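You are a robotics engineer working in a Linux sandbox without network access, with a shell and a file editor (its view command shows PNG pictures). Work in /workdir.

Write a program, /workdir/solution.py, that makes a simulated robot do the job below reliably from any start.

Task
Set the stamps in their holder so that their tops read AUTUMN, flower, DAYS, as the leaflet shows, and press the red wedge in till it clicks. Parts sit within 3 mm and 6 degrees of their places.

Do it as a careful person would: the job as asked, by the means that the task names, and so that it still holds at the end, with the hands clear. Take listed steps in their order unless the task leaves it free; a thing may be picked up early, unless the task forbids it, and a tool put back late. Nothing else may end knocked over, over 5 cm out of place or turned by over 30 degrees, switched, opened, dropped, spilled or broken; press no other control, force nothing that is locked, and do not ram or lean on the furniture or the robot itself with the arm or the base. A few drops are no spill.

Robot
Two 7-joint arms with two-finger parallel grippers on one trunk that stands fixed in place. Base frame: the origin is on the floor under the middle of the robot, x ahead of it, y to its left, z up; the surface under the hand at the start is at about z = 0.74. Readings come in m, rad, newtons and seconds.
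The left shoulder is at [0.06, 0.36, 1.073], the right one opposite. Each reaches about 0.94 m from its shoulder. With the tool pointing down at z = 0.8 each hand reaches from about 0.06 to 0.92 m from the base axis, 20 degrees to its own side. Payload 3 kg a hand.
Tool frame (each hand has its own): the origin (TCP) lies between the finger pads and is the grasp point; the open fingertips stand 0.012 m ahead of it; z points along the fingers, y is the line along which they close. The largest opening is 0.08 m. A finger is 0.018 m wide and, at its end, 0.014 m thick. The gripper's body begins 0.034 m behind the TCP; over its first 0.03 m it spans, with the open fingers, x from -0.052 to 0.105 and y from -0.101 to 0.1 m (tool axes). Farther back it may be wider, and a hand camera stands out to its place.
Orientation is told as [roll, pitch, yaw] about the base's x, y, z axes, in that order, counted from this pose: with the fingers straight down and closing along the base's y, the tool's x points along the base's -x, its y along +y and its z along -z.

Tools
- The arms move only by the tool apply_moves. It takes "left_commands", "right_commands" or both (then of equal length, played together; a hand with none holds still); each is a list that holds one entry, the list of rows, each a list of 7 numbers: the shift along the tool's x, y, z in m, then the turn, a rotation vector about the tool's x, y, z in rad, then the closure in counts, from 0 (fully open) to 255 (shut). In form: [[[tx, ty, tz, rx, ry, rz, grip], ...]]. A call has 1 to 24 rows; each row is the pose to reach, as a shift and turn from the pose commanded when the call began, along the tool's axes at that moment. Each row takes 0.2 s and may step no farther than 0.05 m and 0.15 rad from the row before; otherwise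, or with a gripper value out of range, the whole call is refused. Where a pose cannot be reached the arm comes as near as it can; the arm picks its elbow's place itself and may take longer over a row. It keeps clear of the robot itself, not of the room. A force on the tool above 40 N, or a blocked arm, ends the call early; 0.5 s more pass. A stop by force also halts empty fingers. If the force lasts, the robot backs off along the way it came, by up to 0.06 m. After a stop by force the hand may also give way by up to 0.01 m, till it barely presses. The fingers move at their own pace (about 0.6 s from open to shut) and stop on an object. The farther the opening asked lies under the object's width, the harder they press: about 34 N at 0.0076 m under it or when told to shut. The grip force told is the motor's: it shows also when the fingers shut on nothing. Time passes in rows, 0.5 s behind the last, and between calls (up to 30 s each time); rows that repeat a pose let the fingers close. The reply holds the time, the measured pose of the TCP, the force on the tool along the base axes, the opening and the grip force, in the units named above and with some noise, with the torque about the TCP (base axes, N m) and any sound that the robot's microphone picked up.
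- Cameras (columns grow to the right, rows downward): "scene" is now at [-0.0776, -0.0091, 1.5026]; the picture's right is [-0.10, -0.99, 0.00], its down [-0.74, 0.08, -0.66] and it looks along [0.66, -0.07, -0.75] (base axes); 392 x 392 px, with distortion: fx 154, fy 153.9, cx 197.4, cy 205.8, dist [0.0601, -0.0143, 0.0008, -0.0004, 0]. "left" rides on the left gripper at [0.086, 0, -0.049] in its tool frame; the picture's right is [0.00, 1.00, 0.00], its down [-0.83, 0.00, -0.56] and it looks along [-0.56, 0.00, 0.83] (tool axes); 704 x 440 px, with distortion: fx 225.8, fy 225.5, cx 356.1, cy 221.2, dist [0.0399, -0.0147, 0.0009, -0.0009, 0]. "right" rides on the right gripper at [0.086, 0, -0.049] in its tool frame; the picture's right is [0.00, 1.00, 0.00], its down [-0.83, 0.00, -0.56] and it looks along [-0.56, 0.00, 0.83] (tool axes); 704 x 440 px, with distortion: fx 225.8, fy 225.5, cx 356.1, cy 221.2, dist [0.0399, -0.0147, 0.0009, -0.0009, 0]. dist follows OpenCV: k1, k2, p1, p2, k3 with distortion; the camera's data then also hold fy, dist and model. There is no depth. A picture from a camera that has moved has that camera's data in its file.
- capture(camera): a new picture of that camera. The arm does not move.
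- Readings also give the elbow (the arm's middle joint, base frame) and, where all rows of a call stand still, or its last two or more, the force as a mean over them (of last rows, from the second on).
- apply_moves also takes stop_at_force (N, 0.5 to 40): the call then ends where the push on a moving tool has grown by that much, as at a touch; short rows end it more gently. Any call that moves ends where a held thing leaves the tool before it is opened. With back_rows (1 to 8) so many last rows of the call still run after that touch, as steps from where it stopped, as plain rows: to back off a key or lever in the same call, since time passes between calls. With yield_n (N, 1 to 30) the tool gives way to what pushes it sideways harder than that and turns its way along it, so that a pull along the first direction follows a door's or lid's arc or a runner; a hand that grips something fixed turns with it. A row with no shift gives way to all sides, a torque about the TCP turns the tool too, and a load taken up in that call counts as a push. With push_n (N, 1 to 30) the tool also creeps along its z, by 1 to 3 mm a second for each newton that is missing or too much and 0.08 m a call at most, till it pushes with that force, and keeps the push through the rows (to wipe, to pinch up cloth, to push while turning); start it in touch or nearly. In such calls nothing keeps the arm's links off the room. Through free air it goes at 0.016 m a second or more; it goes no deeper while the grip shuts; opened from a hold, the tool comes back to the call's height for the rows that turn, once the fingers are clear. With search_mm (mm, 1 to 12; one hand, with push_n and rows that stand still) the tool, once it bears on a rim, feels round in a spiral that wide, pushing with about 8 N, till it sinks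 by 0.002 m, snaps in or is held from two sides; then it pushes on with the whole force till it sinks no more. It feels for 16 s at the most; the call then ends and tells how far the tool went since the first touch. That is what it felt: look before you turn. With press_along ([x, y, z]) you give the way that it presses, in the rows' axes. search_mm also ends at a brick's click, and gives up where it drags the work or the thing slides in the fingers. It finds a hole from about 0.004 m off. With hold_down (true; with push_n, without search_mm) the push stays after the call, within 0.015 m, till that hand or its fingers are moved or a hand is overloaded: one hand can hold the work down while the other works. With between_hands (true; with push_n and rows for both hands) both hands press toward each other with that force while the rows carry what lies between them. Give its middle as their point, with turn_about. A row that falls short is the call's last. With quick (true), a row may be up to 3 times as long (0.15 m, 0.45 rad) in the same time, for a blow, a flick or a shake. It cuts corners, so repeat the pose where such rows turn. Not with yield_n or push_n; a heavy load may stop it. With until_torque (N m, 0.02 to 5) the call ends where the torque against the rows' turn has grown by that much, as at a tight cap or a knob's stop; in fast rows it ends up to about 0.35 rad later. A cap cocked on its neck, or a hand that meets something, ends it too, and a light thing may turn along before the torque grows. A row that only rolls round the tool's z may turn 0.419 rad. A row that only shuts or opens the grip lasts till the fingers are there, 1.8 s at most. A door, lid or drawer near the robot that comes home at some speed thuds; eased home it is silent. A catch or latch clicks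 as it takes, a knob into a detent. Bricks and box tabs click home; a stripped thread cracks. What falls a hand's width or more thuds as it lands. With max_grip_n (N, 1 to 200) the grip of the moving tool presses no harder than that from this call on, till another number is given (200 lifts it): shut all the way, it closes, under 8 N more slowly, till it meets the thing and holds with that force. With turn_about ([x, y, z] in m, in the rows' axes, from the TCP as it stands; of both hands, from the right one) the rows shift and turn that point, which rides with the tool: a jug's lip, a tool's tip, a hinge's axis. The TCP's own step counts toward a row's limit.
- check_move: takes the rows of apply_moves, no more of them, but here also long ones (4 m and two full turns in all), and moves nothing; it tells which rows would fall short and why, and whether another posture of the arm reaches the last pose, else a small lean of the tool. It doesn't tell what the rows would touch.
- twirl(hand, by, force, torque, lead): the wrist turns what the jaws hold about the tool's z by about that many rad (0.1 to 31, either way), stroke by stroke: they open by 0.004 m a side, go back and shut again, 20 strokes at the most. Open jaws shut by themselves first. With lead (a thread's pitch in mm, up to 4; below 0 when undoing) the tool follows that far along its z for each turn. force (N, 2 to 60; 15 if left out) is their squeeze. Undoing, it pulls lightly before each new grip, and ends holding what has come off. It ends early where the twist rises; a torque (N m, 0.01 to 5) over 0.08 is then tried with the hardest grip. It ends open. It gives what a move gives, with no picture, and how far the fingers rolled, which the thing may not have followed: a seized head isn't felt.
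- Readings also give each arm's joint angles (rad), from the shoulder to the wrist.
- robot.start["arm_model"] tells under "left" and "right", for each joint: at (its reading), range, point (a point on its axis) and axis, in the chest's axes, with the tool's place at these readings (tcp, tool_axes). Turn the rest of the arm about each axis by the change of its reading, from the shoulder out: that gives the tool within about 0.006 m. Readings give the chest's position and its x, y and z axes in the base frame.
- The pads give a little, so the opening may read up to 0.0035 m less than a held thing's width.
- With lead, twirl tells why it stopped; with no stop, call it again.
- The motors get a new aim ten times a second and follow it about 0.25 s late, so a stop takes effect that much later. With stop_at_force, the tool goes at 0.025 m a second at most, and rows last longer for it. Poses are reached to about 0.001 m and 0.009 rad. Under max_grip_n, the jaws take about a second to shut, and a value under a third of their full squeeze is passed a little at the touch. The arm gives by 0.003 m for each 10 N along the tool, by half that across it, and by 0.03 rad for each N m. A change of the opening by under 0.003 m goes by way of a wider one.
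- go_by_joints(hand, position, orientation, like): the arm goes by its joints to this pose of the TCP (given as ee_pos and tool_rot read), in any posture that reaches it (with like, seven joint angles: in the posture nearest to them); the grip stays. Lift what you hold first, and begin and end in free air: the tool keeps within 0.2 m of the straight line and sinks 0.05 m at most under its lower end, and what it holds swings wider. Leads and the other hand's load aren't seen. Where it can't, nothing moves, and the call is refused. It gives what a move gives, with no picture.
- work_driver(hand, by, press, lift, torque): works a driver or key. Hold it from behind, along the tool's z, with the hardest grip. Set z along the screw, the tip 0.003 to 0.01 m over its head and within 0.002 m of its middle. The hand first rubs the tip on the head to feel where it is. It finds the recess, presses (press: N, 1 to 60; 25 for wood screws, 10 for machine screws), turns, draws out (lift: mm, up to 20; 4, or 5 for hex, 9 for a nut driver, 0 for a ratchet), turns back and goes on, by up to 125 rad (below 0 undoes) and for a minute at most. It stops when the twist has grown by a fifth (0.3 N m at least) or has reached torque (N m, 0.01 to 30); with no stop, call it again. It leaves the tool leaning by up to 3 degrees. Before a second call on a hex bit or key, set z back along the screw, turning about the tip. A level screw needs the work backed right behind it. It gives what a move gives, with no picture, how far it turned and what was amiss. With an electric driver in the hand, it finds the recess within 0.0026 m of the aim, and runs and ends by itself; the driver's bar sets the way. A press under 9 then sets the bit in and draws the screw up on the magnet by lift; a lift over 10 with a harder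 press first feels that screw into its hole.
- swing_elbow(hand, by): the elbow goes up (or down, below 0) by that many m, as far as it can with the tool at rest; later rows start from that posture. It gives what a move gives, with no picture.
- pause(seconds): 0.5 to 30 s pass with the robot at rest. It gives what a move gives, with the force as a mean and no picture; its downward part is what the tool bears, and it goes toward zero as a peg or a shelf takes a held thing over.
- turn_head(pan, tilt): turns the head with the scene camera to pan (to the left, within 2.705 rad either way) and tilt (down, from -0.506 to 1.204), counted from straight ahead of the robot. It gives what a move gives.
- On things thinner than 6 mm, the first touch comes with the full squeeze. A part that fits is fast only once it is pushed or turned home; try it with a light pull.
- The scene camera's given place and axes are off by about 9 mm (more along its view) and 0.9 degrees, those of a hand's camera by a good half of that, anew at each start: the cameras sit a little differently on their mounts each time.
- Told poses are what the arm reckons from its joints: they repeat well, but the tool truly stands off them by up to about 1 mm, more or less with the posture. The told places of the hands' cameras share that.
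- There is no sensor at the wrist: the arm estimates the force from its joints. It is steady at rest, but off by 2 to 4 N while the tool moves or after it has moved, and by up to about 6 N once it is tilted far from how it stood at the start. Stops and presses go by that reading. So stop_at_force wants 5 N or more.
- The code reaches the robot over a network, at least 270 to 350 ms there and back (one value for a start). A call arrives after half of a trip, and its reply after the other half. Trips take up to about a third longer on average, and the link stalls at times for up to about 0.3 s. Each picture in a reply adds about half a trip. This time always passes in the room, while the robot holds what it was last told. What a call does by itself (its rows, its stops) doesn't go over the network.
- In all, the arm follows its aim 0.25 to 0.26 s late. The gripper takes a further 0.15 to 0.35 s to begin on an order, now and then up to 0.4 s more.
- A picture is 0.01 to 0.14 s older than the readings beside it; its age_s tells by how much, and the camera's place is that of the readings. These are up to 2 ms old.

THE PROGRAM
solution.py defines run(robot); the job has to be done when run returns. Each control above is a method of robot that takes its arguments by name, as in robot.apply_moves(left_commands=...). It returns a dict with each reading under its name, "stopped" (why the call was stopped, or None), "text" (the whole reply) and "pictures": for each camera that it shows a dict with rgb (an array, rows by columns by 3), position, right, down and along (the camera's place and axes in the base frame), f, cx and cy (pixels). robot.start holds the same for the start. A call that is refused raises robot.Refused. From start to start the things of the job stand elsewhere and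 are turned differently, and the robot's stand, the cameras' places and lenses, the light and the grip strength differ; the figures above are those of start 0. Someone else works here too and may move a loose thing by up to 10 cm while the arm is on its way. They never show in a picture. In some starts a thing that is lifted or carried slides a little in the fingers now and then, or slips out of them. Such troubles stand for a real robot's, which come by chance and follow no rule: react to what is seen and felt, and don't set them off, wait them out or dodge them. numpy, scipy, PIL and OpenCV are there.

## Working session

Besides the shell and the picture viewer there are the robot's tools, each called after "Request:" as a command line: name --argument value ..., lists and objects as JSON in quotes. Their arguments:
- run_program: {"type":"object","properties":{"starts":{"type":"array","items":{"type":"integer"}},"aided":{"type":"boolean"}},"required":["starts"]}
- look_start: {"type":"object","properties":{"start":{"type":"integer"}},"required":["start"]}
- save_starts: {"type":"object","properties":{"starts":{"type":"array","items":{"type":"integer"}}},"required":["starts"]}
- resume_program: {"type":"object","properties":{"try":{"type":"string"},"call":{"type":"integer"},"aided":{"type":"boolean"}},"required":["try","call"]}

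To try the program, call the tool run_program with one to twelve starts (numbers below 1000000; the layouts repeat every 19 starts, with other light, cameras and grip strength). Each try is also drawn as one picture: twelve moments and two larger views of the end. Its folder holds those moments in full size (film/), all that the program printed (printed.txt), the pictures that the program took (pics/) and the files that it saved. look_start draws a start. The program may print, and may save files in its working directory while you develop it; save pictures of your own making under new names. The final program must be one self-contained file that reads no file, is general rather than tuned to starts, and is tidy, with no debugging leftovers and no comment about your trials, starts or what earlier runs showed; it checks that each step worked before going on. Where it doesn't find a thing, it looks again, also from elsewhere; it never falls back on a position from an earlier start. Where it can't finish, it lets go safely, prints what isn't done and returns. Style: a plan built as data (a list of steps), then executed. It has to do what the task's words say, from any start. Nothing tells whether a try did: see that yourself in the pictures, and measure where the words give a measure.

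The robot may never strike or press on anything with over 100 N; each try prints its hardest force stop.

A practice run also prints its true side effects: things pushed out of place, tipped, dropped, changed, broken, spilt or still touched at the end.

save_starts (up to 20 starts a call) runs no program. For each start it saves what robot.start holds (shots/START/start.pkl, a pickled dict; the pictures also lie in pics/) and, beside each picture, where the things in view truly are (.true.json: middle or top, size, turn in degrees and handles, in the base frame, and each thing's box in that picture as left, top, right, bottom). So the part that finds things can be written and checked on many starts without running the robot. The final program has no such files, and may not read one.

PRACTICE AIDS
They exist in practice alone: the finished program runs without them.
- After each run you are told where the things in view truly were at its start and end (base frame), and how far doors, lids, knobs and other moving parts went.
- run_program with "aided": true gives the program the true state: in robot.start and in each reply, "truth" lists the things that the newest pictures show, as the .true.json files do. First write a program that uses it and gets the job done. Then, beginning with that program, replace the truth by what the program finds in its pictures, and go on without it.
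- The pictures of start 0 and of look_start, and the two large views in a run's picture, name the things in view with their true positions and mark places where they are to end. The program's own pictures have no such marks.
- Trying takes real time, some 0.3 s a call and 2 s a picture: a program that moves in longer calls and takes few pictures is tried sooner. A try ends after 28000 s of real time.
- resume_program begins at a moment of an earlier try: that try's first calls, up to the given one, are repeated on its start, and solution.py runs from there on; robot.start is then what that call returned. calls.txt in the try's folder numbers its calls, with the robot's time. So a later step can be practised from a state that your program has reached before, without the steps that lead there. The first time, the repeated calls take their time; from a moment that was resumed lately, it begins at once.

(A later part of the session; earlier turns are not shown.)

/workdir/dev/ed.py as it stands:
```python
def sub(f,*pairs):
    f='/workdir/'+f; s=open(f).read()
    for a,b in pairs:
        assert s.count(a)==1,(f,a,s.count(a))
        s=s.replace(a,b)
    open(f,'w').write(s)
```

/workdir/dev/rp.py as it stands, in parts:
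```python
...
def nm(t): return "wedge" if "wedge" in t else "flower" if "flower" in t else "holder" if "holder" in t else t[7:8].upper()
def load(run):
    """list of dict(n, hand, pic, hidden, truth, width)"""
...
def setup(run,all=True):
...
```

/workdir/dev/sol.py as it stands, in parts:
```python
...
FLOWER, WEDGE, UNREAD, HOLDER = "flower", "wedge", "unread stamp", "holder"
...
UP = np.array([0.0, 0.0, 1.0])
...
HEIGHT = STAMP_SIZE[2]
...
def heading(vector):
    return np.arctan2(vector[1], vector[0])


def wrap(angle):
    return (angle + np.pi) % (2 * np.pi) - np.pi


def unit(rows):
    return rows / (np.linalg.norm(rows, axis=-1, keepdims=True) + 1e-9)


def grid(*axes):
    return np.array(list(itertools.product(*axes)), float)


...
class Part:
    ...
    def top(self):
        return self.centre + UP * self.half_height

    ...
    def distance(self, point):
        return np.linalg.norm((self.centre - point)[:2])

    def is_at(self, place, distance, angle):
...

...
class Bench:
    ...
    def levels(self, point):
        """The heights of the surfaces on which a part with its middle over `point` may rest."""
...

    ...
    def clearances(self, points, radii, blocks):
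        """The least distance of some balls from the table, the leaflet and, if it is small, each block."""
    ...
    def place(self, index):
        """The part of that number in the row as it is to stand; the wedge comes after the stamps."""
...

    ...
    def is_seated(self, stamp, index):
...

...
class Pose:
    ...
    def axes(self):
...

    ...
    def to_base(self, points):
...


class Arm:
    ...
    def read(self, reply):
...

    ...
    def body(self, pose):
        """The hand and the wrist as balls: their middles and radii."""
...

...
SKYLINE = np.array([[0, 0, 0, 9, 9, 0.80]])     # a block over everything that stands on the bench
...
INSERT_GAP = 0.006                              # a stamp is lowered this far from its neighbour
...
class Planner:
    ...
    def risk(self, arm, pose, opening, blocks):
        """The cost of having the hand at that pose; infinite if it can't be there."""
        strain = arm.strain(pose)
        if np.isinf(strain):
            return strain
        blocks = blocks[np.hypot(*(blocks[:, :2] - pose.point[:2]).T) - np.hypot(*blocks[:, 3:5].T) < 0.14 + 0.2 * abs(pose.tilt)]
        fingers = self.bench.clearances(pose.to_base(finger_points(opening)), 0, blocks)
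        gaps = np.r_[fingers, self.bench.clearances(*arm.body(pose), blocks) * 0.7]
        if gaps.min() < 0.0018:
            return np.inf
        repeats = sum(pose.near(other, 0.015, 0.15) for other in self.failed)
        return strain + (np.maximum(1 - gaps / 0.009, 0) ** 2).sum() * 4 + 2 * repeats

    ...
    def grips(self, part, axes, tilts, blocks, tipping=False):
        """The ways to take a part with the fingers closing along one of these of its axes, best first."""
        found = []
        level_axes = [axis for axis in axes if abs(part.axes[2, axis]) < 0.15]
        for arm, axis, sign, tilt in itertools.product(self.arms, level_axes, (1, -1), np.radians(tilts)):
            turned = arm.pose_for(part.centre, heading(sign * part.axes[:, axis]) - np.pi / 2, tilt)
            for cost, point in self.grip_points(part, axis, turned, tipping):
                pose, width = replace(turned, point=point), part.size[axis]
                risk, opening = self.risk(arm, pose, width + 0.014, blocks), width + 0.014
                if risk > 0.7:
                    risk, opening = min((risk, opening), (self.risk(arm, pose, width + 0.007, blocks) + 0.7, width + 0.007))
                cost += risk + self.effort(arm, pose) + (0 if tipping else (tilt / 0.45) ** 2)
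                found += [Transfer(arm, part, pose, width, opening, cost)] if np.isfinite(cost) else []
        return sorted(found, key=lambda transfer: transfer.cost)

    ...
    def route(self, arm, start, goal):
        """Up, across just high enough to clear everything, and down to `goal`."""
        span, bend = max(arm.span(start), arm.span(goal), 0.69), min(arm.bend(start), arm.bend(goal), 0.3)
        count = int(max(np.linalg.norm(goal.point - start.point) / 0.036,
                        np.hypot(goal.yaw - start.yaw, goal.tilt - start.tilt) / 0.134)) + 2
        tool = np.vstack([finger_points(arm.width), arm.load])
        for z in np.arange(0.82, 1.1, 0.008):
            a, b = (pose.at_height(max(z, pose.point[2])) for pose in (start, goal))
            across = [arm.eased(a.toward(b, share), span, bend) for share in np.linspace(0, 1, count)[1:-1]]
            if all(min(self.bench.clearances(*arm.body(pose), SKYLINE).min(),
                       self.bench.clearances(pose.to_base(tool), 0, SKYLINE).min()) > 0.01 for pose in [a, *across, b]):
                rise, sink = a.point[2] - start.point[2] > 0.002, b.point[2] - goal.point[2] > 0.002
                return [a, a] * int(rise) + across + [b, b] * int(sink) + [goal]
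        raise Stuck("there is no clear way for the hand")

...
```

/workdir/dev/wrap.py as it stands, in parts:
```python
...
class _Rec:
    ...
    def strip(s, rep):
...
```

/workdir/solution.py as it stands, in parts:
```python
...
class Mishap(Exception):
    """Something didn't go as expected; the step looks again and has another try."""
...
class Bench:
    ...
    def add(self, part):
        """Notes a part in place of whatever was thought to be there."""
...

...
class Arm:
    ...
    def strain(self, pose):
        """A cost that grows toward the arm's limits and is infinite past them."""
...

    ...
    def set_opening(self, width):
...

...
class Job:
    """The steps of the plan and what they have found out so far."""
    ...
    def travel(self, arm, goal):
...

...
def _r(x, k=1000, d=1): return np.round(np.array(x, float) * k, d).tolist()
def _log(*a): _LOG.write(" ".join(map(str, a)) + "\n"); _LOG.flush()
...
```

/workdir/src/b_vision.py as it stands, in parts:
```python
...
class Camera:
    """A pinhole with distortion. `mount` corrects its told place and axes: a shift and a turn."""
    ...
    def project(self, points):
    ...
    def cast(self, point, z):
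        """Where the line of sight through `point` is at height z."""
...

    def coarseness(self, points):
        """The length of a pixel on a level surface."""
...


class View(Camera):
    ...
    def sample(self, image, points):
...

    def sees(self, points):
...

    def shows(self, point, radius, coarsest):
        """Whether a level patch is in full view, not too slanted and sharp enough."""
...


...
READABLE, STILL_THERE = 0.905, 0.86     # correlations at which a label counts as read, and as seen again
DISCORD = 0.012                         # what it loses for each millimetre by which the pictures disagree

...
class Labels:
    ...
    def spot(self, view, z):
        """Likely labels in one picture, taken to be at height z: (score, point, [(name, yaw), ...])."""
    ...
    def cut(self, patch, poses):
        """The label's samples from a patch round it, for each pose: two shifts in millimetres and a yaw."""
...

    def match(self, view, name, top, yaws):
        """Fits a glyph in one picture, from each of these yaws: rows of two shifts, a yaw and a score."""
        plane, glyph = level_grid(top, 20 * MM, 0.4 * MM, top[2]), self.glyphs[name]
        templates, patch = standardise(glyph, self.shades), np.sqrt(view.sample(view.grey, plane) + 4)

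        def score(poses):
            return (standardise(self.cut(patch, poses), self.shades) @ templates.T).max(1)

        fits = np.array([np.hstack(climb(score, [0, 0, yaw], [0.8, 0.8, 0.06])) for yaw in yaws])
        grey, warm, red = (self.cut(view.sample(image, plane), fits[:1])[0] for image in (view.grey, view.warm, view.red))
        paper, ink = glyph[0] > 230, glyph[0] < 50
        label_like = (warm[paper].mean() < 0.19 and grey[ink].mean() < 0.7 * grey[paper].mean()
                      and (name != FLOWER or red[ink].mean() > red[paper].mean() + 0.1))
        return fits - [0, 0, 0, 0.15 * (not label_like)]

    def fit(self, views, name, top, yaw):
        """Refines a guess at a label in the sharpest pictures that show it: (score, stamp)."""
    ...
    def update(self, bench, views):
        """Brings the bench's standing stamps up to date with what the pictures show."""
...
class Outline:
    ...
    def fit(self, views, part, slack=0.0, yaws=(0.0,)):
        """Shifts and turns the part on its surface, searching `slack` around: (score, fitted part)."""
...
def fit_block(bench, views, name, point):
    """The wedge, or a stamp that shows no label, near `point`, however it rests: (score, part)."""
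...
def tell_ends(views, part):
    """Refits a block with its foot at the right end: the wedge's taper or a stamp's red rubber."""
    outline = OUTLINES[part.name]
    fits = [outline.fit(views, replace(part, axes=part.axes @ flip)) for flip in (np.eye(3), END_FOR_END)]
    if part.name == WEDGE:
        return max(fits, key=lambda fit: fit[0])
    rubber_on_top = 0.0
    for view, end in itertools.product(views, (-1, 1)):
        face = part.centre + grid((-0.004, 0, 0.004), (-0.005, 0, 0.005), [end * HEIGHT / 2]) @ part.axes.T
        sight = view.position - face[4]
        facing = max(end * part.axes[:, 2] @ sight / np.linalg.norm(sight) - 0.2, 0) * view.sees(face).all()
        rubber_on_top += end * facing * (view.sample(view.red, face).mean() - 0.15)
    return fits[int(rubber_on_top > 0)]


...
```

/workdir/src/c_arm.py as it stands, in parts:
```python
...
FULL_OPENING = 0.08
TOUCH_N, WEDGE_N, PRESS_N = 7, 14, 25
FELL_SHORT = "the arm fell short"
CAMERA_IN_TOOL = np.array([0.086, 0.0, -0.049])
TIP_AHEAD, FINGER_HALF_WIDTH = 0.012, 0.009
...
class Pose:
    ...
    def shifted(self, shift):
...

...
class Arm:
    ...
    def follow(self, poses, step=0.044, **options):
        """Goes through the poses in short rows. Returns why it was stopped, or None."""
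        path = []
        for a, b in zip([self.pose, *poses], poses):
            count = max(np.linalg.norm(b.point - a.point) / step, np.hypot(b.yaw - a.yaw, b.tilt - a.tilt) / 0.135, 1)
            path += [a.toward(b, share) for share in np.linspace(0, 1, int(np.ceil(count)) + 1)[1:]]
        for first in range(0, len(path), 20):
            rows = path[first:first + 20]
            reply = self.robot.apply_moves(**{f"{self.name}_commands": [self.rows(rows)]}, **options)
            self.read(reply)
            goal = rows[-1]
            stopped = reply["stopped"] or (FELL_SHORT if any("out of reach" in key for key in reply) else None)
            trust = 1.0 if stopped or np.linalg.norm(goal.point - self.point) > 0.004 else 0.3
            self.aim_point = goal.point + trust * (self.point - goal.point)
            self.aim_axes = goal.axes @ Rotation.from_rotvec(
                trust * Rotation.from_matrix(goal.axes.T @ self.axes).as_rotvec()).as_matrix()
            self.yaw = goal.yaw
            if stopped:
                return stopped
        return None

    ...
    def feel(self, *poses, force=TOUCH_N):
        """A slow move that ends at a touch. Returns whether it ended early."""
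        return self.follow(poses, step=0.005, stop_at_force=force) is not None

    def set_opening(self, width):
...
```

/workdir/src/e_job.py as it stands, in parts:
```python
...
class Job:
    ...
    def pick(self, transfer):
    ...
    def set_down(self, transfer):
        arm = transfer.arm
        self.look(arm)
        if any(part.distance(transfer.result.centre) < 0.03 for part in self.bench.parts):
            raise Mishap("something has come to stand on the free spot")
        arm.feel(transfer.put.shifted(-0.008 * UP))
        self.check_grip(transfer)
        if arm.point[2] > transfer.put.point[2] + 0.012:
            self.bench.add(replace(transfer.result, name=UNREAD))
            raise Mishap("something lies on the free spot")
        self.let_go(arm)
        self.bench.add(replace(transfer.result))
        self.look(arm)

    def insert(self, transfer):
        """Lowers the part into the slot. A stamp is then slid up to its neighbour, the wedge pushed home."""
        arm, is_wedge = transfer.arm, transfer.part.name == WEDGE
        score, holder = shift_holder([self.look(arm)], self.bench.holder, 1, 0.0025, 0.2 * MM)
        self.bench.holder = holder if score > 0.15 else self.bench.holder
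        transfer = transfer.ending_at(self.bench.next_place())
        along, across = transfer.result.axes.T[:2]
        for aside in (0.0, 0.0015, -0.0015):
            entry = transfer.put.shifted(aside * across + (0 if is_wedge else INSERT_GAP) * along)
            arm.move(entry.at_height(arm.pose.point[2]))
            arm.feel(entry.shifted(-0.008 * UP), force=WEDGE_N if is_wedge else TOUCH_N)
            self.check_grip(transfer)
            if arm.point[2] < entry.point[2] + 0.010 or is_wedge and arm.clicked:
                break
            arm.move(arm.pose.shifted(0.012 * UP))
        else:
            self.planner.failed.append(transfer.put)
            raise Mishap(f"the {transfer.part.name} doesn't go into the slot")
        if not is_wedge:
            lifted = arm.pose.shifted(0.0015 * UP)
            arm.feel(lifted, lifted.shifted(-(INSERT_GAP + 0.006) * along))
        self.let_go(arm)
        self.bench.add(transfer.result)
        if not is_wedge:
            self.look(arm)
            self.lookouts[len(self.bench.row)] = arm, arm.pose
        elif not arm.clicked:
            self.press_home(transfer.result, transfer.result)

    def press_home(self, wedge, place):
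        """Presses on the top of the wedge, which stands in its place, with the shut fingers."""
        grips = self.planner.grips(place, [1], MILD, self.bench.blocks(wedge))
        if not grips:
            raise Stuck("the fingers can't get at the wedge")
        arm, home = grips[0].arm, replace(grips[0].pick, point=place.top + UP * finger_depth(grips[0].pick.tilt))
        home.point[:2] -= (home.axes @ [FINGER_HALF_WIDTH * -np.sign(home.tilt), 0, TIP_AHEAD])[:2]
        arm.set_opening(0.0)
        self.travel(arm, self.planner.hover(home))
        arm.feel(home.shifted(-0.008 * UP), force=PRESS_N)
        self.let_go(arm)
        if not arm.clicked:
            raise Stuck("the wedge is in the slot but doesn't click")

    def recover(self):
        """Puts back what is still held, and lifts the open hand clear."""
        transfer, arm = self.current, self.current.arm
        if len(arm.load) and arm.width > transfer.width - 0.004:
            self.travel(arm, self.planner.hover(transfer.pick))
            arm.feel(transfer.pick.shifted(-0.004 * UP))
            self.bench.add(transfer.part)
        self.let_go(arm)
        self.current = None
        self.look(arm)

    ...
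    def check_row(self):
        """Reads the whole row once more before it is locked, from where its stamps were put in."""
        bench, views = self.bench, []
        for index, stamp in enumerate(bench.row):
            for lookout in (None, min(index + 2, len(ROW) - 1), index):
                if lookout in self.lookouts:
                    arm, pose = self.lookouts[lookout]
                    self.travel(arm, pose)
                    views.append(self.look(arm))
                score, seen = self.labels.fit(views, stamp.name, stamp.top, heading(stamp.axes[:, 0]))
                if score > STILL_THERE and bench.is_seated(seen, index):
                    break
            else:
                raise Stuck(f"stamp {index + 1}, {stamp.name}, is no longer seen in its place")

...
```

```bash
cd /workdir && cat > dev/y5.py <<'E'
from rp import *
for run,name in [a.split(':') for a in sys.argv[1:]]:
    rec,P,bench,L=setup(run,all=False)
    T={}
    for p in [{'truth':rec[0][2]['truth']}]+P:
        for t in p['truth'] or []:
            if t['name'].startswith(('letter','flower')) and t['tilt']==0 and nm(t['name'])==name: T[tuple(np.round(t['centre'],2))]=t
    L.update(bench,bench.views)
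    for t in T.values():
        c=np.array(t['centre']); top=c+[0,0,.018]
        if any(p.name==name and np.linalg.norm(p.centre-c)<.004 and abs(wrap(heading(p.axes[:,0])-np.radians(t['yaw'])))<.1 for p in bench.parts): continue
        print(run,name,c,t['yaw'],'near:',[(p.name,p.centre.round(4).tolist(),round(np.degrees(heading(p.axes[:,0])))) for p in bench.parts if p.distance(c)<.03], 'levels',bench.levels(top))
        for v in bench.views:
            sp=[(round(s,2),[(n,round(np.degrees(y))) for n,y in g],((v.cast(pt,top[2])-top)*1e3).round(1).tolist()) for s,pt,g in L.spot(v,.79) if np.linalg.norm(v.cast(pt,top[2])-top)<.01]
            if sp or v.shows(top,.008,.002): print('   ',round(v.coarseness(top)*1e3,2),v.shows(top,.008,.002),round(L.fit([v],name,top,np.radians(t['yaw']))[0],3),sp)
E
python3 dev/y5.py 011_start50:T 011_start55:A 010_start23:U 011_start42:Y 013_start69:T 010_start27:T | cut -c1-220
```

```text
011_start50 T [0.541 0.088 0.776] 17.0 near: [] levels [np.float64(0.758)]
    1.85 True 0.963 []
    1.99 True 0.972 []
011_start55 A [ 0.545 -0.024  0.776] 32.0 near: [] levels [np.float64(0.758)]
    1.86 True 0.975 []
010_start23 U [ 0.841 -0.101  0.776] -72.0 near: [] levels [0.74, np.float64(0.758)]
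    1.88 True 0.973 []
011_start42 Y [ 0.582 -0.312  0.776] -14.0 near: [('Y', [0.5886, -0.3164, 0.758], -14)] levels [0.74, np.float64(0.758)]
    1.07 True 0.972 [(np.float32(0.92), [('Y', 350)], [-1.1, 0.6, 0.0])]
013_start69 T [0.541 0.088 0.776] 17.0 near: [] levels [np.float64(0.758)]
    1.98 True 0.968 []
    1.94 True 0.978 []
010_start27 T [ 0.573 -0.029  0.776] -141.0 near: [] levels [np.float64(0.758)]
```

```bash
cd /workdir && cat > dev/y6.py <<'E'
from rp import *
import re
out=[]
for run in sys.argv[1:]:
    run=run.split('/')[-1]
    lines=open(f'runs/{run}/log.txt').read().split('\n'); todo=[]; pics=[]
    for l in lines:
        if l.startswith(('ADVANCE','STOCK')): pics=[]
        m=re.match(r'\s+#(\d+) pic',l)
        if m: pics.append(int(m[1]))
        m=re.match(r'\s+inspected unread stamp -> unread stamp \[(.*?)\] .*true (\w+) .*tilt (\d+)',l)
        if m and int(m[3])>10: todo.append((pics[-4:],np.array(eval(m[1]))/1e3,m[2],m[3]))
    if not todo: continue
    rec,P,bench,L=setup(run)
    for ns,c,name,tilt in todo:
        views=[p['view'] for p in P if p['n'] in ns]
        s,part=fit_block(bench,views,UNREAD,c); ends={}
        for end in (-1,1):
            face=part.centre+grid(np.linspace(-.0055,.0055,7),np.linspace(-.007,.007,9),[end*HEIGHT/2])@part.axes.T
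            for v in views:
                sight=unit(v.position-face.mean(0)); f=end*part.axes[:,2]@sight
                if f>.2 and v.sees(face).all():
                    r=v.sample(v.red,face); ends.setdefault(end,[]).append(f"f{f:.1f}:{r.mean():.2f}/{np.quantile(r,.2):.2f}")
        print(run[-11:],name[:2],tilt,ends,flush=True)
E
(python3 dev/y6.py runs/013_start* > /tmp/o.txt &  python3 dev/y6.py runs/012_start* runs/011_start* > /tmp/n.txt; wait); cat /tmp/o.txt /tmp/n.txt | tr -d "'{}[]" | cut -c1-130 | awk '$2=="fl" || NR%3==0'
```

```text
013_start57 fl 90 -1: f0.6:0.17/0.05
013_start57 fl 90 -1: f0.6:0.21/0.07
013_start57 fl 180 1: f0.8:0.36/0.31, f0.7:0.33/0.28, f0.7:0.35/0.29, f0.7:0.34/0.30
013_start57 fl 90 -1: f0.6:0.34/0.29, 1: f0.6:0.17/0.05
013_start57 fl 90 -1: f0.6:0.19/0.07, 1: f0.6:0.30/0.28
013_start57 fl 90 -1: f0.6:0.21/0.08, 1: f0.6:0.30/0.26
013_start60 M 90 -1: f0.6:0.05/0.04, 1: f0.5:0.35/0.31
013_start63 U 90 -1: f0.6:0.07/0.04, 1: f0.6:0.33/0.30
013_start63 U 90 1: f0.6:0.35/0.31
013_start64 A 90 -1: f0.6:0.33/0.28, 1: f0.6:0.04/0.03
013_start67 fl 90 -1: f0.6:0.18/0.04, 1: f0.6:0.31/0.25
013_start71 fl 90 -1: f0.5:0.16/0.04, 1: f0.5:0.33/0.26
013_start71 Y 90 -1: f0.5:0.35/0.32, 1: f0.5:0.04/0.03
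013_start75 fl 90 -1: f0.5:0.20/0.07, 1: f0.5:0.33/0.27
012_start47 D 90 -1: f0.6:0.39/0.37
011_start25 S 90 -1: f0.6:0.04/0.03, 1: f0.6:0.34/0.31
011_start54 A 90 -1: f0.6:0.30/0.25, 1: f0.6:0.05/0.03
011_start56 fl 90 -1: f0.5:0.18/0.06, 1: f0.5:0.27/0.19
```

```bash
cd /workdir && cat > /tmp/e.py <<'E'
import sys; sys.path.insert(0,'dev')
from ed import sub
sub('src/b_vision.py',
('''    rubber_on_top = 0.0
    for view, end in itertools.product(views, (-1, 1)):
        face = part.centre + grid((-0.004, 0, 0.004), (-0.005, 0, 0.005), [end * HEIGHT / 2]) @ part.axes.T
        sight = view.position - face[4]
        facing = max(end * part.axes[:, 2] @ sight / np.linalg.norm(sight) - 0.2, 0) * view.sees(face).all()
        rubber_on_top += end * facing * (view.sample(view.red, face).mean() - 0.15)
''','''    rubber_on_top, ticks = 0.0, np.linspace(-0.31, 0.31, 8)
    for view, end in itertools.product(views, (-1, 1)):
        face = part.centre + grid(ticks, ticks, [end / 2]) * part.size @ part.axes.T
        facing = max(end * part.axes[:, 2] @ unit(view.position - face.mean(0)) - 0.2, 0) * view.sees(face).all()
        # Rubber is red all over; the flower's label only in places.
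        rubber_on_top += end * facing * (np.quantile(view.sample(view.red, face), 0.2) - 0.14)
'''),
('''        grey, warm, red = (self.cut(view.sample(image, plane), fits[:1])[0] for image in (view.grey, view.warm, view.red))
''','''        grey, warm, red = (self.cut(view.sample(image, plane), fits[:1])[0]
                           for image in (view.grey, view.warm, view.red))
'''),
('''what it loses for each millimetre by which the pictures disagree''','''the score lost for each millimetre by which pictures disagree'''))
sub('src/c_arm.py',
('''            trust = 1.0 if stopped or np.linalg.norm(goal.point - self.point) > 0.004 else 0.3
''','''            # In free air the aim is drawn toward the reading; a stop makes the reading the aim.
            trust = 1.0 if stopped else 0.0 if options else 0.3
'''),
('''        """A slow move that ends at a touch. Returns whether it ended early."""
        return self.follow(poses, step=0.005, stop_at_force=force) is not None
''','''        """A slow move that ends at a touch and doesn't press on. Returns whether it ended early."""
        stopped = self.follow(poses, step=0.005, stop_at_force=force)
        if np.linalg.norm(self.aim_point - self.point) > 0.002:
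            self.follow([replace(self.pose, point=self.point)])
        return stopped is not None
'''),
('''TOUCH_N, WEDGE_N, PRESS_N = 7, 14, 25
''','''TOUCH_N, WEDGE_N, PRESS_N = 7, 14, 25
OVERSHOOT = 0.014                       # how far beyond an expected touch a feeling move aims
'''))
sub('src/e_job.py',
('arm.feel(transfer.put.shifted(-0.008 * UP))','arm.feel(transfer.put.shifted(-OVERSHOOT * UP))'),
('arm.feel(entry.shifted(-0.008 * UP), force','arm.feel(entry.shifted(-OVERSHOOT * UP), force'),
('-(INSERT_GAP + 0.006) * along','-(INSERT_GAP + OVERSHOOT) * along'),
('arm.feel(home.shifted(-0.008 * UP), force=PRESS_N)','arm.feel(home.shifted(-OVERSHOOT * UP), force=PRESS_N)'),
('arm.feel(transfer.pick.shifted(-0.004 * UP))','arm.feel(transfer.pick.shifted(-OVERSHOOT * UP))'),
('''                score, seen = self.labels.fit(views, stamp.name, stamp.top, heading(stamp.axes[:, 0]))
                if score > STILL_THERE and bench.is_seated(seen, index):
                    break
''','''                fits = (self.labels.fit([view], stamp.name, stamp.top, heading(stamp.axes[:, 0])) for view in views)
                if any(score > STILL_THERE and seen.is_at(bench.place(index), 0.006, 0.1) for score, seen in fits):
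                    break
'''))
E
python3 /tmp/e.py; grep -n "trust" src/*.py; python3 - <<'E'
import pickle,glob,numpy as np
# did an unflagged shortfall >4mm ever happen in free air?
import re
n=0
for f in glob.glob('/workdir/runs/01[123]_start*/log.txt'):
    for l in open(f):
        if 'fell short' in l or 'out of reach' in l: n+=1; print(f[14:25],l[:200].strip())
        if n>8: break
E
```

```text
src/c_arm.py:178:            trust = 1.0 if stopped else 0.0 if options else 0.3
src/c_arm.py:179:            self.aim_point = goal.point + trust * (self.point - goal.point)
src/c_arm.py:181:                trust * Rotation.from_matrix(goal.axes.T @ self.axes).as_rotvec()).as_matrix()
011_start47 MISHAP in insert the arm fell short
011_start47 MISHAP in advance the arm fell short
011_start42 MISHAP in insert the arm fell short
011_start42 MISHAP in advance the arm fell short
013_start57 #520 874s r n4 F p[755.3, -32.8, 797.5] r[-0.0, -10.0, 90.0] f[0.1, 0.0, -1.1] w21.3 q4,7=1.14,-0.733 {'right hand out of reach, approached as far as the arm can': 'row 4 (row 4: joint 1, 2 at its
013_start57 #592 984s r n4 F p[754.5, -67.0, 797.0] r[0.0, -0.0, 90.0] f[2.3, -2.5, 0.7] w21.3 q4,7=1.138,-0.721 {'right hand out of reach, approached as far as the arm can': 'row 4 (row 4: joint 1, 2 at its
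```

```bash
cd /workdir && cat > /tmp/e.py <<'E'
import sys; sys.path.insert(0,'dev')
from ed import sub
sub('src/c_arm.py',
('''            # In free air the aim is drawn toward the reading; a stop makes the reading the aim.
            trust = 1.0 if stopped else 0.0 if options else 0.3
''','''            # In free air the aim is drawn toward the reading; a stop makes the reading the aim.
            astray = not options and np.linalg.norm(goal.point - self.point) > 0.004
            trust = 1.0 if stopped or astray else 0.0 if options else 0.3
'''))
sub('src/d_plan.py',
('''        blocks = blocks[np.hypot(*(blocks[:, :2] - pose.point[:2]).T) - np.hypot(*blocks[:, 3:5].T) < 0.14 + 0.2 * abs(pose.tilt)]
''','''        away = np.hypot(*(blocks[:, :2] - pose.point[:2]).T) - np.hypot(*blocks[:, 3:5].T)
        blocks = blocks[away < 0.14 + 0.2 * abs(pose.tilt)]
'''),
('''                risk, opening = self.risk(arm, pose, width + 0.014, blocks), width + 0.014
                if risk > 0.7:
                    risk, opening = min((risk, opening), (self.risk(arm, pose, width + 0.007, blocks) + 0.7, width + 0.007))
''','''                wide, narrow = width + 0.014, width + 0.007
                risk, opening = self.risk(arm, pose, wide, blocks), wide
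                if risk > 0.7:
                    risk, opening = min((risk, wide), (self.risk(arm, pose, narrow, blocks) + 0.7, narrow))
'''),
('''            if all(min(self.bench.clearances(*arm.body(pose), SKYLINE).min(),
                       self.bench.clearances(pose.to_base(tool), 0, SKYLINE).min()) > 0.01 for pose in [a, *across, b]):
''','''            if all(self.bench.clearances(*balls, SKYLINE).min() > 0.01
                   for pose in [a, *across, b] for balls in (arm.body(pose), (pose.to_base(tool), 0))):
'''))
E
python3 /tmp/e.py; python3 dev/mk.py dev; awk 'length>120{print FILENAME": "FNR}' src/*.py; python3 -m pyflakes dev/sol.py 2>&1 | head
```

```text
python3.13: No module named pyflakes
```

```bash
cd /workdir && cat > dev/drops.py <<'E'


# ---- practice harness: lets a carried part fall at awkward places
_rng = np.random.default_rng(int(_tm.time() * 1000) % 100000); _done = set()
_KINDS = {1: "spare", 3: "edge", 5: "slot", 7: "row", 9: "rowend", 11: "any"}
_pick = Job.pick
def _pick2(self, t):
    _pick(self, t); b = self.bench; n = len(b.row); kind = _KINDS.get(n)
    if not kind or n in _done or not t.part.stands: return
    if kind == "any": kind = _rng.choice(["row", "rowend", "spare"])
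    j = lambda s: np.r_[_rng.uniform(-s, s, 2), 0]
    p = {"spare": lambda: min(b.spares, key=lambda s: s.distance(t.put.point) + _rng.uniform(0, .1)).centre + j(.011),
         "edge": lambda: b.spot(_rng.uniform(-.1, .1), -.165, 0) + j(.008),
         "slot": lambda: b.place(n + 1).centre + j(.012), "row": lambda: b.place(n - 3).centre + j(.010),
         "rowend": lambda: b.place(n).centre + j(.012)}[kind]()
    goal = replace(t.put, point=np.r_[p[:2], 0.853])
    if t.arm.strain(goal) > 6: return
    _done.add(n); self.travel(t.arm, goal); _log("  FORCED DROP", kind, t.part.name, _r(p))
    t.arm.set_opening(0.04); t.arm.set_opening(0.0)
    raise Mishap("forced drop " + kind)
Job.pick = _pick2
E
cat dev/mk.py; python3 dev/mk.py dev; cat dev/drops.py >> solution.py
```

```text
import glob,sys
src=''.join(open(f).read() for f in sorted(glob.glob('/workdir/src/*.py')))
open('/workdir/dev/sol.py','w').write(src)
if len(sys.argv)>1: open('/workdir/solution.py','w').write(src+(open('/workdir/dev/wrap.py').read() if sys.argv[1]=='dev' else ''))
```

Request:
run_program --starts '[77,87,89,91]' --aided true

```text
start 77: the program ran to its end; ended at 2326 s after 1070 calls; force stops 0; side effects: none; picture: runs/014_start77/film.png
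truly, at the start (base frame, m): letter a stamp middle [0.557, 0.215, 0.776], turned 126.0 degrees; letter a stamp middle [0.814, -0.061, 0.776], turned -74.0 degrees; letter d stamp middle [0.671, 0.064, 0.776], turned -177.0 degrees; letter m stamp middle [0.644, -0.031, 0.776], turned -147.0 degrees; letter n stamp middle [0.696, -0.078, 0.776], turned -42.0 degrees; letter s stamp middle [0.823, 0.007, 0.776], turned 144.0 degrees; letter t stamp middle [0.794, -0.299, 0.776], turned 117.0 degrees; letter u stamp middle [0.653, -0.248, 0.776], turned 28.0 degrees; letter u stamp middle [0.533, -0.252, 0.776], turned 26.0 degrees; letter y stamp middle [0.555, -0.081, 0.776], turned -9.0 degrees; flower stamp middle [0.676, -0.357, 0.776], turned 115.0 degrees; locking wedge middle [0.586, 0.012, 0.776], turned 68.0 degrees; letter r stamp middle [0.69, -0.17, 0.776], turned -81.0 degrees; letter o stamp middle [0.58, 0.13, 0.776], turned -104.0 degrees; stamp project board middle [0.68, -0.02, 0.755], turned -90.0 degrees; letter e stamp middle [0.635, 0.24, 0.776], turned -98.0 degrees
truly, at the end (base frame, m): letter a stamp middle [0.756, 0.078, 0.78], turned -90.0 degrees; letter a stamp middle [0.685, 0.001, 0.776], turned -82.0 degrees; letter d stamp middle [0.671, 0.064, 0.776], turned -177.0 degrees; letter m stamp middle [0.755, 0.006, 0.78], turned -90.0 degrees; letter n stamp middle [0.49, 0.076, 0.749], turned 45.0 degrees; letter s stamp middle [0.539, -0.171, 0.776], turned 180.0 degrees; letter t stamp middle [0.756, 0.042, 0.78], turned -90.0 degrees; letter u stamp middle [0.755, 0.024, 0.78], turned -90.0 degrees; letter u stamp middle [0.756, 0.06, 0.78], turned -90.0 degrees; letter y stamp middle [0.555, -0.081, 0.776], turned -9.0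 degrees; flower stamp middle [0.676, -0.357, 0.776], turned 115.0 degrees; locking wedge middle [0.586, 0.012, 0.776], turned 68.0 degrees; cloth middle [0.674, 0.483, 0.746], its own corners [[0.536, 0.586, 0.743], [0.535, 0.378, 0.745], [0.825, 0.403, 0.741], [0.811, 0.542, 0.741]], 59% lying open; letter e stamp middle [0.635, 0.24, 0.776], turned -98.0 degrees
Trying again: stopped in row 12 (right hand): the held thing left the tool; the commanded pose is now the measured one
Trying again: forced drop spare
Trying again: no grip on the T
Trying again: no grip on the T
Trying again: no grip on the T
Trying again: no grip on the T
Trying again: forced drop edge
Trying again: forced drop slot
Trying again: there is no safe way to move the S
Trying again: there is no safe way to move the S
Trying again: there is no safe way to move the S
Trying again: there is no safe way to move the S
Trying again: there is no safe way to move the S
Trying again: there is no safe way to move the S
Trying again: there is no safe way to move the S
Trying again: there is no safe way to move the S
Trying again: there is no safe way to move the S
Trying again: there is no safe way to move the S
Trying again: there is no safe way to move the S
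Trying again: there is no safe way to move the S
Trying again: there is no safe way to move the S
Trying again: there is no safe way to move the S
Trying again: stopped in row 16 (right hand): the held thing left the tool; the commanded pose is now the measured one
Trying again: the arm fell short
Trying again: stopped in row 8 (right hand): the held thing left the tool; the commanded pose is now the measured one
Trying again: stopped in row 11 (right hand): the held thing left the tool; the commanded pose is now the measured one
Stopped: the N won't go to its place. Not done: set stamp 6, N; set stamp 7, flower; set stamp 8, D; set stamp 9, A; set stamp 10, Y; set stamp 11, S; check the row; press the wedge in till it clicks; see that the spare stamps stand as before; take the hands clear.

start 87: the program ran to its end; ended at 1528 s after 807 calls; force stops 0; side effects: none; picture: runs/014_start87/film.png
truly, at the start (base frame, m): letter a stamp middle [0.553, 0.328, 0.776], turned 113.0 degrees; letter a stamp middle [0.591, 0.298, 0.776], turned 171.0 degrees; letter d stamp middle [0.784, 0.239, 0.776], turned 157.0 degrees; letter m stamp middle [0.589, 0.16, 0.776], turned -103.0 degrees; letter n stamp middle [0.796, 0.131, 0.776], turned -168.0 degrees; letter s stamp middle [0.538, 0.093, 0.776], turned 57.0 degrees; letter t stamp middle [0.615, 0.122, 0.776], turned 66.0 degrees; letter u stamp middle [0.531, 0.049, 0.776], turned 3.0 degrees; letter u stamp middle [0.71, 0.147, 0.776], turned -40.0 degrees; letter y stamp middle [0.798, -0.074, 0.776], turned 172.0 degrees; flower stamp middle [0.783, -0.225, 0.776], turned 84.0 degrees; locking wedge middle [0.548, -0.077, 0.776], turned -163.0 degrees; letter e stamp middle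 [0.635, 0.34, 0.776], turned -98.0 degrees; letter o stamp middle [0.58, 0.23, 0.776], turned -104.0 degrees; letter r stamp middle [0.69, -0.07, 0.776], turned -81.0 degrees; cloth middle [0.674, 0.583, 0.746], its own corners [[0.536, 0.686, 0.743], [0.535, 0.478, 0.745], [0.825, 0.503, 0.741], [0.811, 0.642, 0.741]], 59% lying open
truly, at the end (base frame, m): letter a stamp middle [0.755, 0.032, 0.78], turned -90.0 degrees; letter a stamp middle [0.754, 0.178, 0.78], turned -90.0 degrees; letter d stamp middle [0.755, 0.051, 0.78], turned -90.0 degrees; letter m stamp middle [0.754, 0.106, 0.78], turned -90.0 degrees; letter n stamp middle [0.755, 0.087, 0.78], turned 90.0 degrees; letter s stamp middle [0.755, -0.004, 0.78], turned -91.0 degrees; letter t stamp middle [0.755, 0.142, 0.78], turned -90.0 degrees; letter u stamp middle [0.754, 0.16, 0.78], turned -90.0 degrees; letter u stamp middle [0.754, 0.124, 0.78], turned -90.0 degrees; letter y stamp middle [0.755, 0.014, 0.78], turned -90.0 degrees; flower stamp middle [0.755, 0.069, 0.78], turned 90.0 degrees; locking wedge middle [0.755, -0.02, 0.783], turned -91.0 degrees; letter e stamp middle [0.635, 0.34, 0.776], turned -98.0 degrees; letter o stamp middle [0.58, 0.23, 0.776], turned -104.0 degrees; cloth middle [0.674, 0.583, 0.746], its own corners [[0.536, 0.686, 0.743], [0.535, 0.478, 0.745], [0.825, 0.503, 0.741], [0.811, 0.642, 0.741]], 59% lying open
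Trying again: forced drop spare
Trying again: forced drop edge
Trying again: forced drop slot
Trying again: forced drop row
Trying again: the arm fell short
Trying again: forced drop spare
The stamps are set and the wedge has clicked.

start 89: the program ran to its end; ended at 858 s after 484 calls; force stops 0; side effects: none; picture: runs/014_start89/film.png
truly, at the start (base frame, m): letter a stamp middle [0.57, 0.192, 0.776], turned -11.0 degrees; letter a stamp middle [0.524, 0.271, 0.776], turned -26.0 degrees; letter d stamp middle [0.699, 0.317, 0.776], turned -148.0 degrees; letter m stamp middle [0.759, 0.054, 0.776], turned -59.0 degrees; letter n stamp middle [0.705, 0.389, 0.776], turned 78.0 degrees; letter s stamp middle [0.508, 0.04, 0.776], turned -141.0 degrees; letter t stamp middle [0.647, -0.138, 0.776], turned 99.0 degrees; letter u stamp middle [0.51, -0.172, 0.776], turned -95.0 degrees; letter u stamp middle [0.628, 0.143, 0.776], turned -4.0 degrees; letter y stamp middle [0.54, -0.221, 0.776], turned -93.0 degrees; flower stamp middle [0.643, -0.023, 0.776], turned -99.0 degrees; locking wedge middle [0.622, 0.035, 0.776], turned 29.0 degrees; letter r stamp middle [0.64, -0.07, 0.776], turned -81.0 degrees; letter o stamp middle [0.53, 0.23, 0.776], turned -104.0 degrees; letter e stamp middle [0.585, 0.34, 0.776], turned -98.0 degrees; stamp holder middle [0.705, 0.08, 0.768], turned -90.0 degrees
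truly, at the end (base frame, m): letter a stamp middle [0.707, 0.173, 0.781], turned -87.0 degrees; letter a stamp middle [0.468, 0.159, 0.776], turned 0.0 degrees; letter d stamp middle [0.699, 0.317, 0.776], turned -148.0 degrees; letter m stamp middle [0.71, 0.101, 0.785], turned -87.0 degrees; letter n stamp middle [0.712, 0.062, 0.787], turned 93.0 degrees; letter s stamp middle [0.508, 0.04, 0.776], turned -141.0 degrees; letter t stamp middle [0.709, 0.137, 0.783], turned -87.0 degrees; letter u stamp middle [0.708, 0.155, 0.782], turned -87.0 degrees; letter u stamp middle [0.71, 0.119, 0.784], turned -87.0 degrees; letter y stamp middle [0.54, -0.221, 0.776], turned -93.0 degrees; flower stamp middle [0.643, -0.023, 0.776], turned -99.0 degrees; locking wedge middle [0.622, 0.035, 0.776], turned 29.0 degrees; letter e stamp middle [0.585, 0.34, 0.776], turned -98.0 degrees; cloth middle [0.624, 0.583, 0.746], its own corners [[0.486, 0.685, 0.743], [0.485, 0.478, 0.745], [0.775, 0.503, 0.741], [0.761, 0.642, 0.741]], 59% lying open; letter o stamp middle [0.53, 0.229, 0.776], turned -116.0 degrees
Trying again: forced drop spare
Trying again: forced drop edge
Trying again: forced drop slot
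Trying again: the N doesn't go into the slot
Trying again: no grip on the N
Trying again: no grip on the N
Trying again: no grip on the N
Trying again: the N doesn't go into the slot
Trying again: no grip on the N
Trying again: no grip on the N
Trying again: no grip on the N
Trying again: no grip on the N
Trying again: there is no safe way to move the unread stamp
Stopped: the N won't go to its place. Not done: set stamp 6, N; set stamp 7, flower; set stamp 8, D; set stamp 9, A; set stamp 10, Y; set stamp 11, S; check the row; press the wedge in till it clicks; see that the spare stamps stand as before; take the hands clear.

start 91: the program ran to its end; ended at 2112 s after 929 calls; force stops 0; side effects: none; picture: runs/014_start91/film.png
truly, at the start (base frame, m): letter a stamp middle [0.587, 0.128, 0.776], turned -13.0 degrees; letter a stamp middle [0.521, 0.068, 0.776], turned 34.0 degrees; letter d stamp middle [0.61, -0.053, 0.776], turned -101.0 degrees; letter m stamp middle [0.711, 0.138, 0.776], turned -121.0 degrees; letter n stamp middle [0.557, -0.128, 0.776], turned 60.0 degrees; letter s stamp middle [0.528, -0.076, 0.776], turned -11.0 degrees; letter t stamp middle [0.443, -0.029, 0.758], turned -27.0 degrees; letter u stamp middle [0.667, 0.149, 0.776], turned -19.0 degrees; letter u stamp middle [0.522, -0.252, 0.776], turned 93.0 degrees; letter y stamp middle [0.509, 0.026, 0.776], turned -132.0 degrees; flower stamp middle [0.544, -0.349, 0.776], turned 64.0 degrees; locking wedge middle [0.622, 0.068, 0.776], turned -27.0 degrees; letter e stamp middle [0.585, 0.24, 0.776], turned -98.0 degrees; letter r stamp middle [0.64, -0.17, 0.776], turned -81.0 degrees; letter o stamp middle [0.53, 0.13, 0.776], turned -104.0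 degrees; stamp holder middle [0.705, -0.02, 0.768], turned -90.0 degrees
truly, at the end (base frame, m): letter a stamp middle [0.704, 0.078, 0.78], turned -90.0 degrees; letter a stamp middle [0.521, 0.068, 0.776], turned 34.0 degrees; letter d stamp middle [0.61, -0.053, 0.776], turned -101.0 degrees; letter m stamp middle [0.705, 0.006, 0.78], turned -90.0 degrees; letter n stamp middle [0.71, -0.031, 0.787], turned 90.0 degrees; letter s stamp middle [0.528, -0.076, 0.776], turned -11.0 degrees; letter t stamp middle [0.704, 0.042, 0.78], turned -90.0 degrees; letter u stamp middle [0.704, 0.024, 0.78], turned -90.0 degrees; letter u stamp middle [0.704, 0.06, 0.78], turned -90.0 degrees; letter y stamp middle [0.509, 0.026, 0.776], turned -132.0 degrees; flower stamp middle [0.544, -0.349, 0.776], turned 64.0 degrees; locking wedge middle [0.622, 0.068, 0.776], turned -27.0 degrees; cloth middle [0.624, 0.483, 0.746], its own corners [[0.486, 0.585, 0.743], [0.485, 0.378, 0.745], [0.775, 0.403, 0.741], [0.761, 0.542, 0.741]], 59% lying open; letter e stamp middle [0.585, 0.24, 0.776], turned -98.0 degrees
Trying again: forced drop spare
Trying again: no grip on the unread stamp
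Trying again: forced drop edge
Trying again: no grip on the unread stamp
Trying again: no grip on the unread stamp
Trying again: forced drop slot
Trying again: there is no safe way to move the unread stamp
Trying again: there is no safe way to move the unread stamp
Trying again: there is no safe way to move the unread stamp
Trying again: there is no safe way to move the unread stamp
Trying again: there is no safe way to move the unread stamp
Trying again: there is no safe way to move the unread stamp
Trying again: there is no safe way to move the unread stamp
Trying again: there is no safe way to move the unread stamp
Trying again: there is no safe way to move the unread stamp
Trying again: there is no safe way to move the unread stamp
Trying again: there is no safe way to move the unread stamp
Stopped: the N won't go to its place. Not done: set stamp 6, N; set stamp 7, flower; set stamp 8, D; set stamp 9, A; set stamp 10, Y; set stamp 11, S; check the row; press the wedge in till it clicks; see that the spare stamps stand as before; take the hands clear.
```

```bash
cd /workdir && cat > dev/l.sh <<'E'
#!/bin/bash
# l.sh RUN pattern lines : decisions after a pattern
awk -v p="$2" '$0~p{f=1} f' /workdir/runs/$1/log.txt | grep -vE "^    #[0-9]+ ([0-9]+s|pic|CHECK)|^   [A-Za-z]+ \[|^  holder|MISHAP in advance (there|the N)" | sed -E 's/unread stamp/?/g; s/(\.[0-9]),/,/g; s/\.[0-9]\]/]/g; s/ cost/ c/; s/^ADVANCE/A/' | cut -c1-${4:-190} | head -${3:-30}
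E
chmod +x dev/l.sh; dev/l.sh 014_start89 "FORCED DROP slot" 22; echo; dev/l.sh 014_start91 "FORCED DROP slot" 12;  echo; dev/l.sh 014_start77 "FORCED DROP slot" 14
```

```text
  FORCED DROP slot N [704, 57, 780]
  MISHAP in advance forced drop slot
A 5 N t=536
  choose N [714, 54, 780] yaw 100 up 1 [true N err [6, -5, -6] yaw 90.0 tilt 16] -> SLOT left pick [714, 53, 796] -80/0 put [705, 85, 796] -90/0 w0.022 c 3.4
  choose N [714, 54, 780] yaw 100 up 1 [true N err [6, -5, -6] yaw 90.0 tilt 16] -> SLOT left pick [714, 53, 796] -80/0 put [705, 85, 796] -90/0 w0.022 c 3.4
  MISHAP in insert the N doesn't go into the slot
A 5 N t=569
  choose N [714, 58, 780] yaw -88 up 1 [true N err [1, -4, -7] yaw 93.0 tilt 3] -> SLOT left pick [714, 57, 796] -88/0 put [705, 85, 796] -90/0 w0.022 c 5.4
  choose N [713, 57, 780] yaw -88 up 1 [true N err [0, -5, -7] yaw 93.0 tilt 3] -> SLOT left pick [713, 56, 796] -88/0 put [705, 85, 796] -90/0 w0.022 c 5.4
  MISHAP in advance no grip on the N
A 5 N t=584
  choose N [714, 57, 780] yaw -88 up 1 [true N err [1, -5, -7] yaw 93.0 tilt 3] -> SLOT left pick [714, 56, 796] -88/-10 put [705, 84, 796] -90/-10 w0.022 c 5.4
  choose N [714, 57, 780] yaw -88 up 1 [true N err [1, -5, -7] yaw 93.0 tilt 3] -> SLOT left pick [714, 55, 796] -88/-10 put [705, 84, 796] -90/-10 w0.022 c 5.4
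  MISHAP in advance no grip on the N
A 5 N t=596
  choose N [714, 57, 780] yaw -88 up 1 [true N err [1, -5, -7] yaw 93.0 tilt 3] -> SLOT left pick [714, 54, 796] -88/10 put [705, 83, 796] -90/10 w0.022 c 5.5
  choose N [714, 58, 780] yaw -88 up 1 [true N err [1, -4, -7] yaw 93.0 tilt 3] -> SLOT left pick [714, 56, 796] -88/10 put [705, 83, 796] -90/10 w0.022 c 5.4
  MISHAP in advance no grip on the N
A 5 N t=606
  choose N [714, 59, 780] yaw -88 up 1 [true N err [0, -3, -7] yaw 93.0 tilt 3] -> SLOT right pick [714, 58, 796] 92/0 put [705, 85, 796] 90/0 w0.022 c 5.8
  lost N [714, 59, 780] yaw -88 up 1 [true N err [0, -3, -7] yaw 93.0 tilt 3]
A 5 N t=620

  FORCED DROP slot N [693, -30, 780]
  MISHAP in advance forced drop slot
A 5 N t=917
STOCK holder [704, -20, 768] yaw -90 up 1 [true holder err [-0, -1, 0] yaw -90.0 tilt 0]
   ? [709, -31, 782] yaw -2 up 1 [true N err [-0, -0, -5] yaw 90.0 tilt 42]
   ? [692, -152, 777] yaw 4 up 0 [true R err [52, 17, 1] yaw -81.0 tilt 0]
  inspected ? -> ? [712, -31, 781] yaw -4 up 1 [true N err [2, -0, -5] yaw 90.0 tilt 42]
  MISHAP in choose there is no safe way to move the ?
A 5 N t=1012
  inspected ? -> None
A 5 N t=1023
STOCK holder [704, -20, 768] yaw -90 up 1 [true holder err [-0, -1, 0] yaw -90.0 tilt 0]

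  FORCED DROP slot N [746, -27, 780]
  MISHAP in advance forced drop slot
A 5 N t=684
STOCK holder [755, -20, 768] yaw -90 up 1 [true holder err [0, -1, 0] yaw -90.0 tilt 0]
   ? [821, -25, 769] yaw 88 up 0 [true N err [-2, 0, 0] yaw -90.0 tilt 90]
  MISHAP in choose there is no safe way to move the S
A 5 N t=769
STOCK holder [755, -20, 768] yaw -90 up 1 [true holder err [0, -1, 0] yaw -90.0 tilt 0]
   ? [822, -25, 769] yaw -92 up 0 [true N err [-1, 0, 0] yaw -90.0 tilt 90]
  MISHAP in choose there is no safe way to move the S
A 5 N t=850
STOCK holder [755, -20, 768] yaw -90 up 1 [true holder err [0, -1, 0] yaw -90.0 tilt 0]
   ? [823, -25, 769] yaw -92 up 0 [true N err [-0, 0, 0] yaw -90.0 tilt 90]
  MISHAP in choose there is no safe way to move the S
```

```bash
cd /workdir && cat > dev/crop.py <<'E'
# crop.py out RUN:call:x,y,z ... : enlarged crops round a point
from rp import *
ims=[]; cache={}
for a in sys.argv[2:]:
    run,ns,pt=a.split(':'); pt=np.array(eval(pt))/1e3
    if run not in cache: cache[run]=load(run)[1]
    for n in eval(ns+','):
        p=min(cache[run],key=lambda p:abs(p['n']-n)); c=Camera(p['pic'],np.zeros(6)); u,v=c.project(pt[None])[0]
        r=.045/np.linalg.norm(c.position-pt)*226; k=150/r
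        im=cv2.warpAffine(np.ascontiguousarray(p['pic']['rgb'][:,:,::-1]),np.array([[k,0,150-k*u],[0,k,150-k*v]]),(300,300),flags=cv2.INTER_CUBIC)
        cv2.putText(im,f"{run[-2:]} #{p['n']}",(3,14),0,.5,(0,255,255),1); ims.append(im)
while len(ims)%4: ims.append(ims[0]*0)
cv2.imwrite(sys.argv[1],np.vstack([np.hstack(ims[i:i+4]) for i in range(0,len(ims),4)]))
E
for r in 89 91; do awk '/FORCED DROP slot/{f=1} f' runs/014_start$r/log.txt | grep -E " pic |inspected|MISHAP in insert|STOCK" | awk '{printf "%s ", $1}' | cut -c1-400; echo; done;  awk '/FORCED DROP slot/{f=1} f' runs/014_start89/log.txt | grep -E "^    #.* F |w[0-9]" | head -16 | cut -c1-130
```

```text
#290 #295 #302 MISHAP #316 #321 #329 #334 #340 #344 #350 #356 #360 #367 MISHAP #381 #386 #394 #399 #407 #412 #420 #425 #433 #438 #441 #443 #445 #447 #449 #451 #456 #458 #460 #462 #464 #466 STOCK #470 #472 #474 inspected #478 #480 #482 inspected 

#476 #479 #481 #483 #485 #487 #489 #494 #496 #498 #500 #502 #504 STOCK #506 #508 #510 inspected #513 #515 #517 inspected #521 #523 #525 #527 #529 #531 #535 #537 #539 #541 #543 #545 STOCK #547 #549 #551 inspected #554 #556 #558 inspected #562 #564 #566 #568 #570 #572 #576 #578 #580 #582 #584 #586 STOCK #588 #590 #592 inspected #595 #597 #599 inspected #603 #605 #607 #609 #611 #613 #617 #619 #621 #6

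    #286 532s l n1 p[703.7, 58.6, 853.4] r[-0.0, 0.0, -90.0] f[0.2, -0.3, 1.1] w39.3 q4,7=1.459,-0.688 
    #287 534s l n1 p[703.7, 58.6, 853.4] r[-0.0, 0.0, -90.0] f[-0.1, -0.6, 1.4] w0.0 q4,7=1.459,-0.688 
    #288 535s l n1 p[703.7, 58.6, 853.4] r[-0.0, 0.0, -90.0] f[0.0, -0.7, 1.4] w9.9 q4,7=1.459,-0.688 
    #289 536s l n1 p[703.9, 58.8, 855.7] r[-0.0, 0.0, -90.0] f[0.1, -0.4, 1.1] w9.9 q4,7=1.461,-0.688 
  choose N [714.0, 54.1, 780.0] yaw 100 up 1 [true N err [6.0, -5.9, -6.0] yaw 90.0 tilt 16] -> SLOT left pick [714.2, 53.1, 796.0
    #293 539s l n1 p[703.9, 58.6, 855.9] r[-0.0, 0.0, -90.0] f[-0.2, 0.3, 1.4] w36.1 q4,7=1.461,-0.688 
    #294 541s l n2 p[714.2, 51.9, 852.8] r[0.0, 0.0, -79.0] f[0.6, 0.0, 1.3] w36.1 q4,7=1.395,-0.518 
  choose N [714.4, 54.4, 780.0] yaw 100 up 1 [true N err [6.4, -5.6, -6.0] yaw 90.0 tilt 16] -> SLOT left pick [714.6, 53.4, 796.0
    #298 543s l n1 p[715.2, 53.9, 852.4] r[0.0, 0.0, -80.0] f[-0.2, -0.2, 0.7] w36.1 q4,7=1.395,-0.532 
    #299 546s l n12 F p[713.5, 52.9, 796.4] r[0.0, 0.0, -80.0] f[-1.0, -0.4, 3.0] w36.3 q4,7=1.374,-0.522 
    #300 548s l n1 p[709.3, 50.9, 796.0] r[-1.0, -0.0, -81.0] f[-12.2, -1.1, 3.8] w22.5 q4,7=1.384,-0.531 
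    #301 550s l n5 p[709.3, 87.2, 852.3] r[1.0, 1.0, -89.0] f[1.1, -0.7, 0.7] w21.6 q4,7=1.503,-0.693 
    #303 551s l n1 p[706.2, 79.6, 852.0] r[0.0, -0.0, -90.0] f[2.2, 0.6, -0.1] w21.6 q4,7=1.503,-0.695 
    #304 553s l n15 F p[706.4, 78.4, 833.0] r[0.0, -0.0, -90.0] f[1.1, 0.0, 2.8] w21.6 q4,7=1.496,-0.698 {'stopped': 'touch'}
    #305 555s l n1 p[706.5, 79.8, 844.2] r[-1.0, -0.0, -90.0] f[1.3, 0.4, 1.5] w21.6 q4,7=1.487,-0.712 
    #306 556s l n1 p[707.5, 80.2, 844.3] r[-1.0, -0.0, -90.0] f[1.0, 0.0, 1.8] w21.6 q4,7=1.484,-0.716 
```

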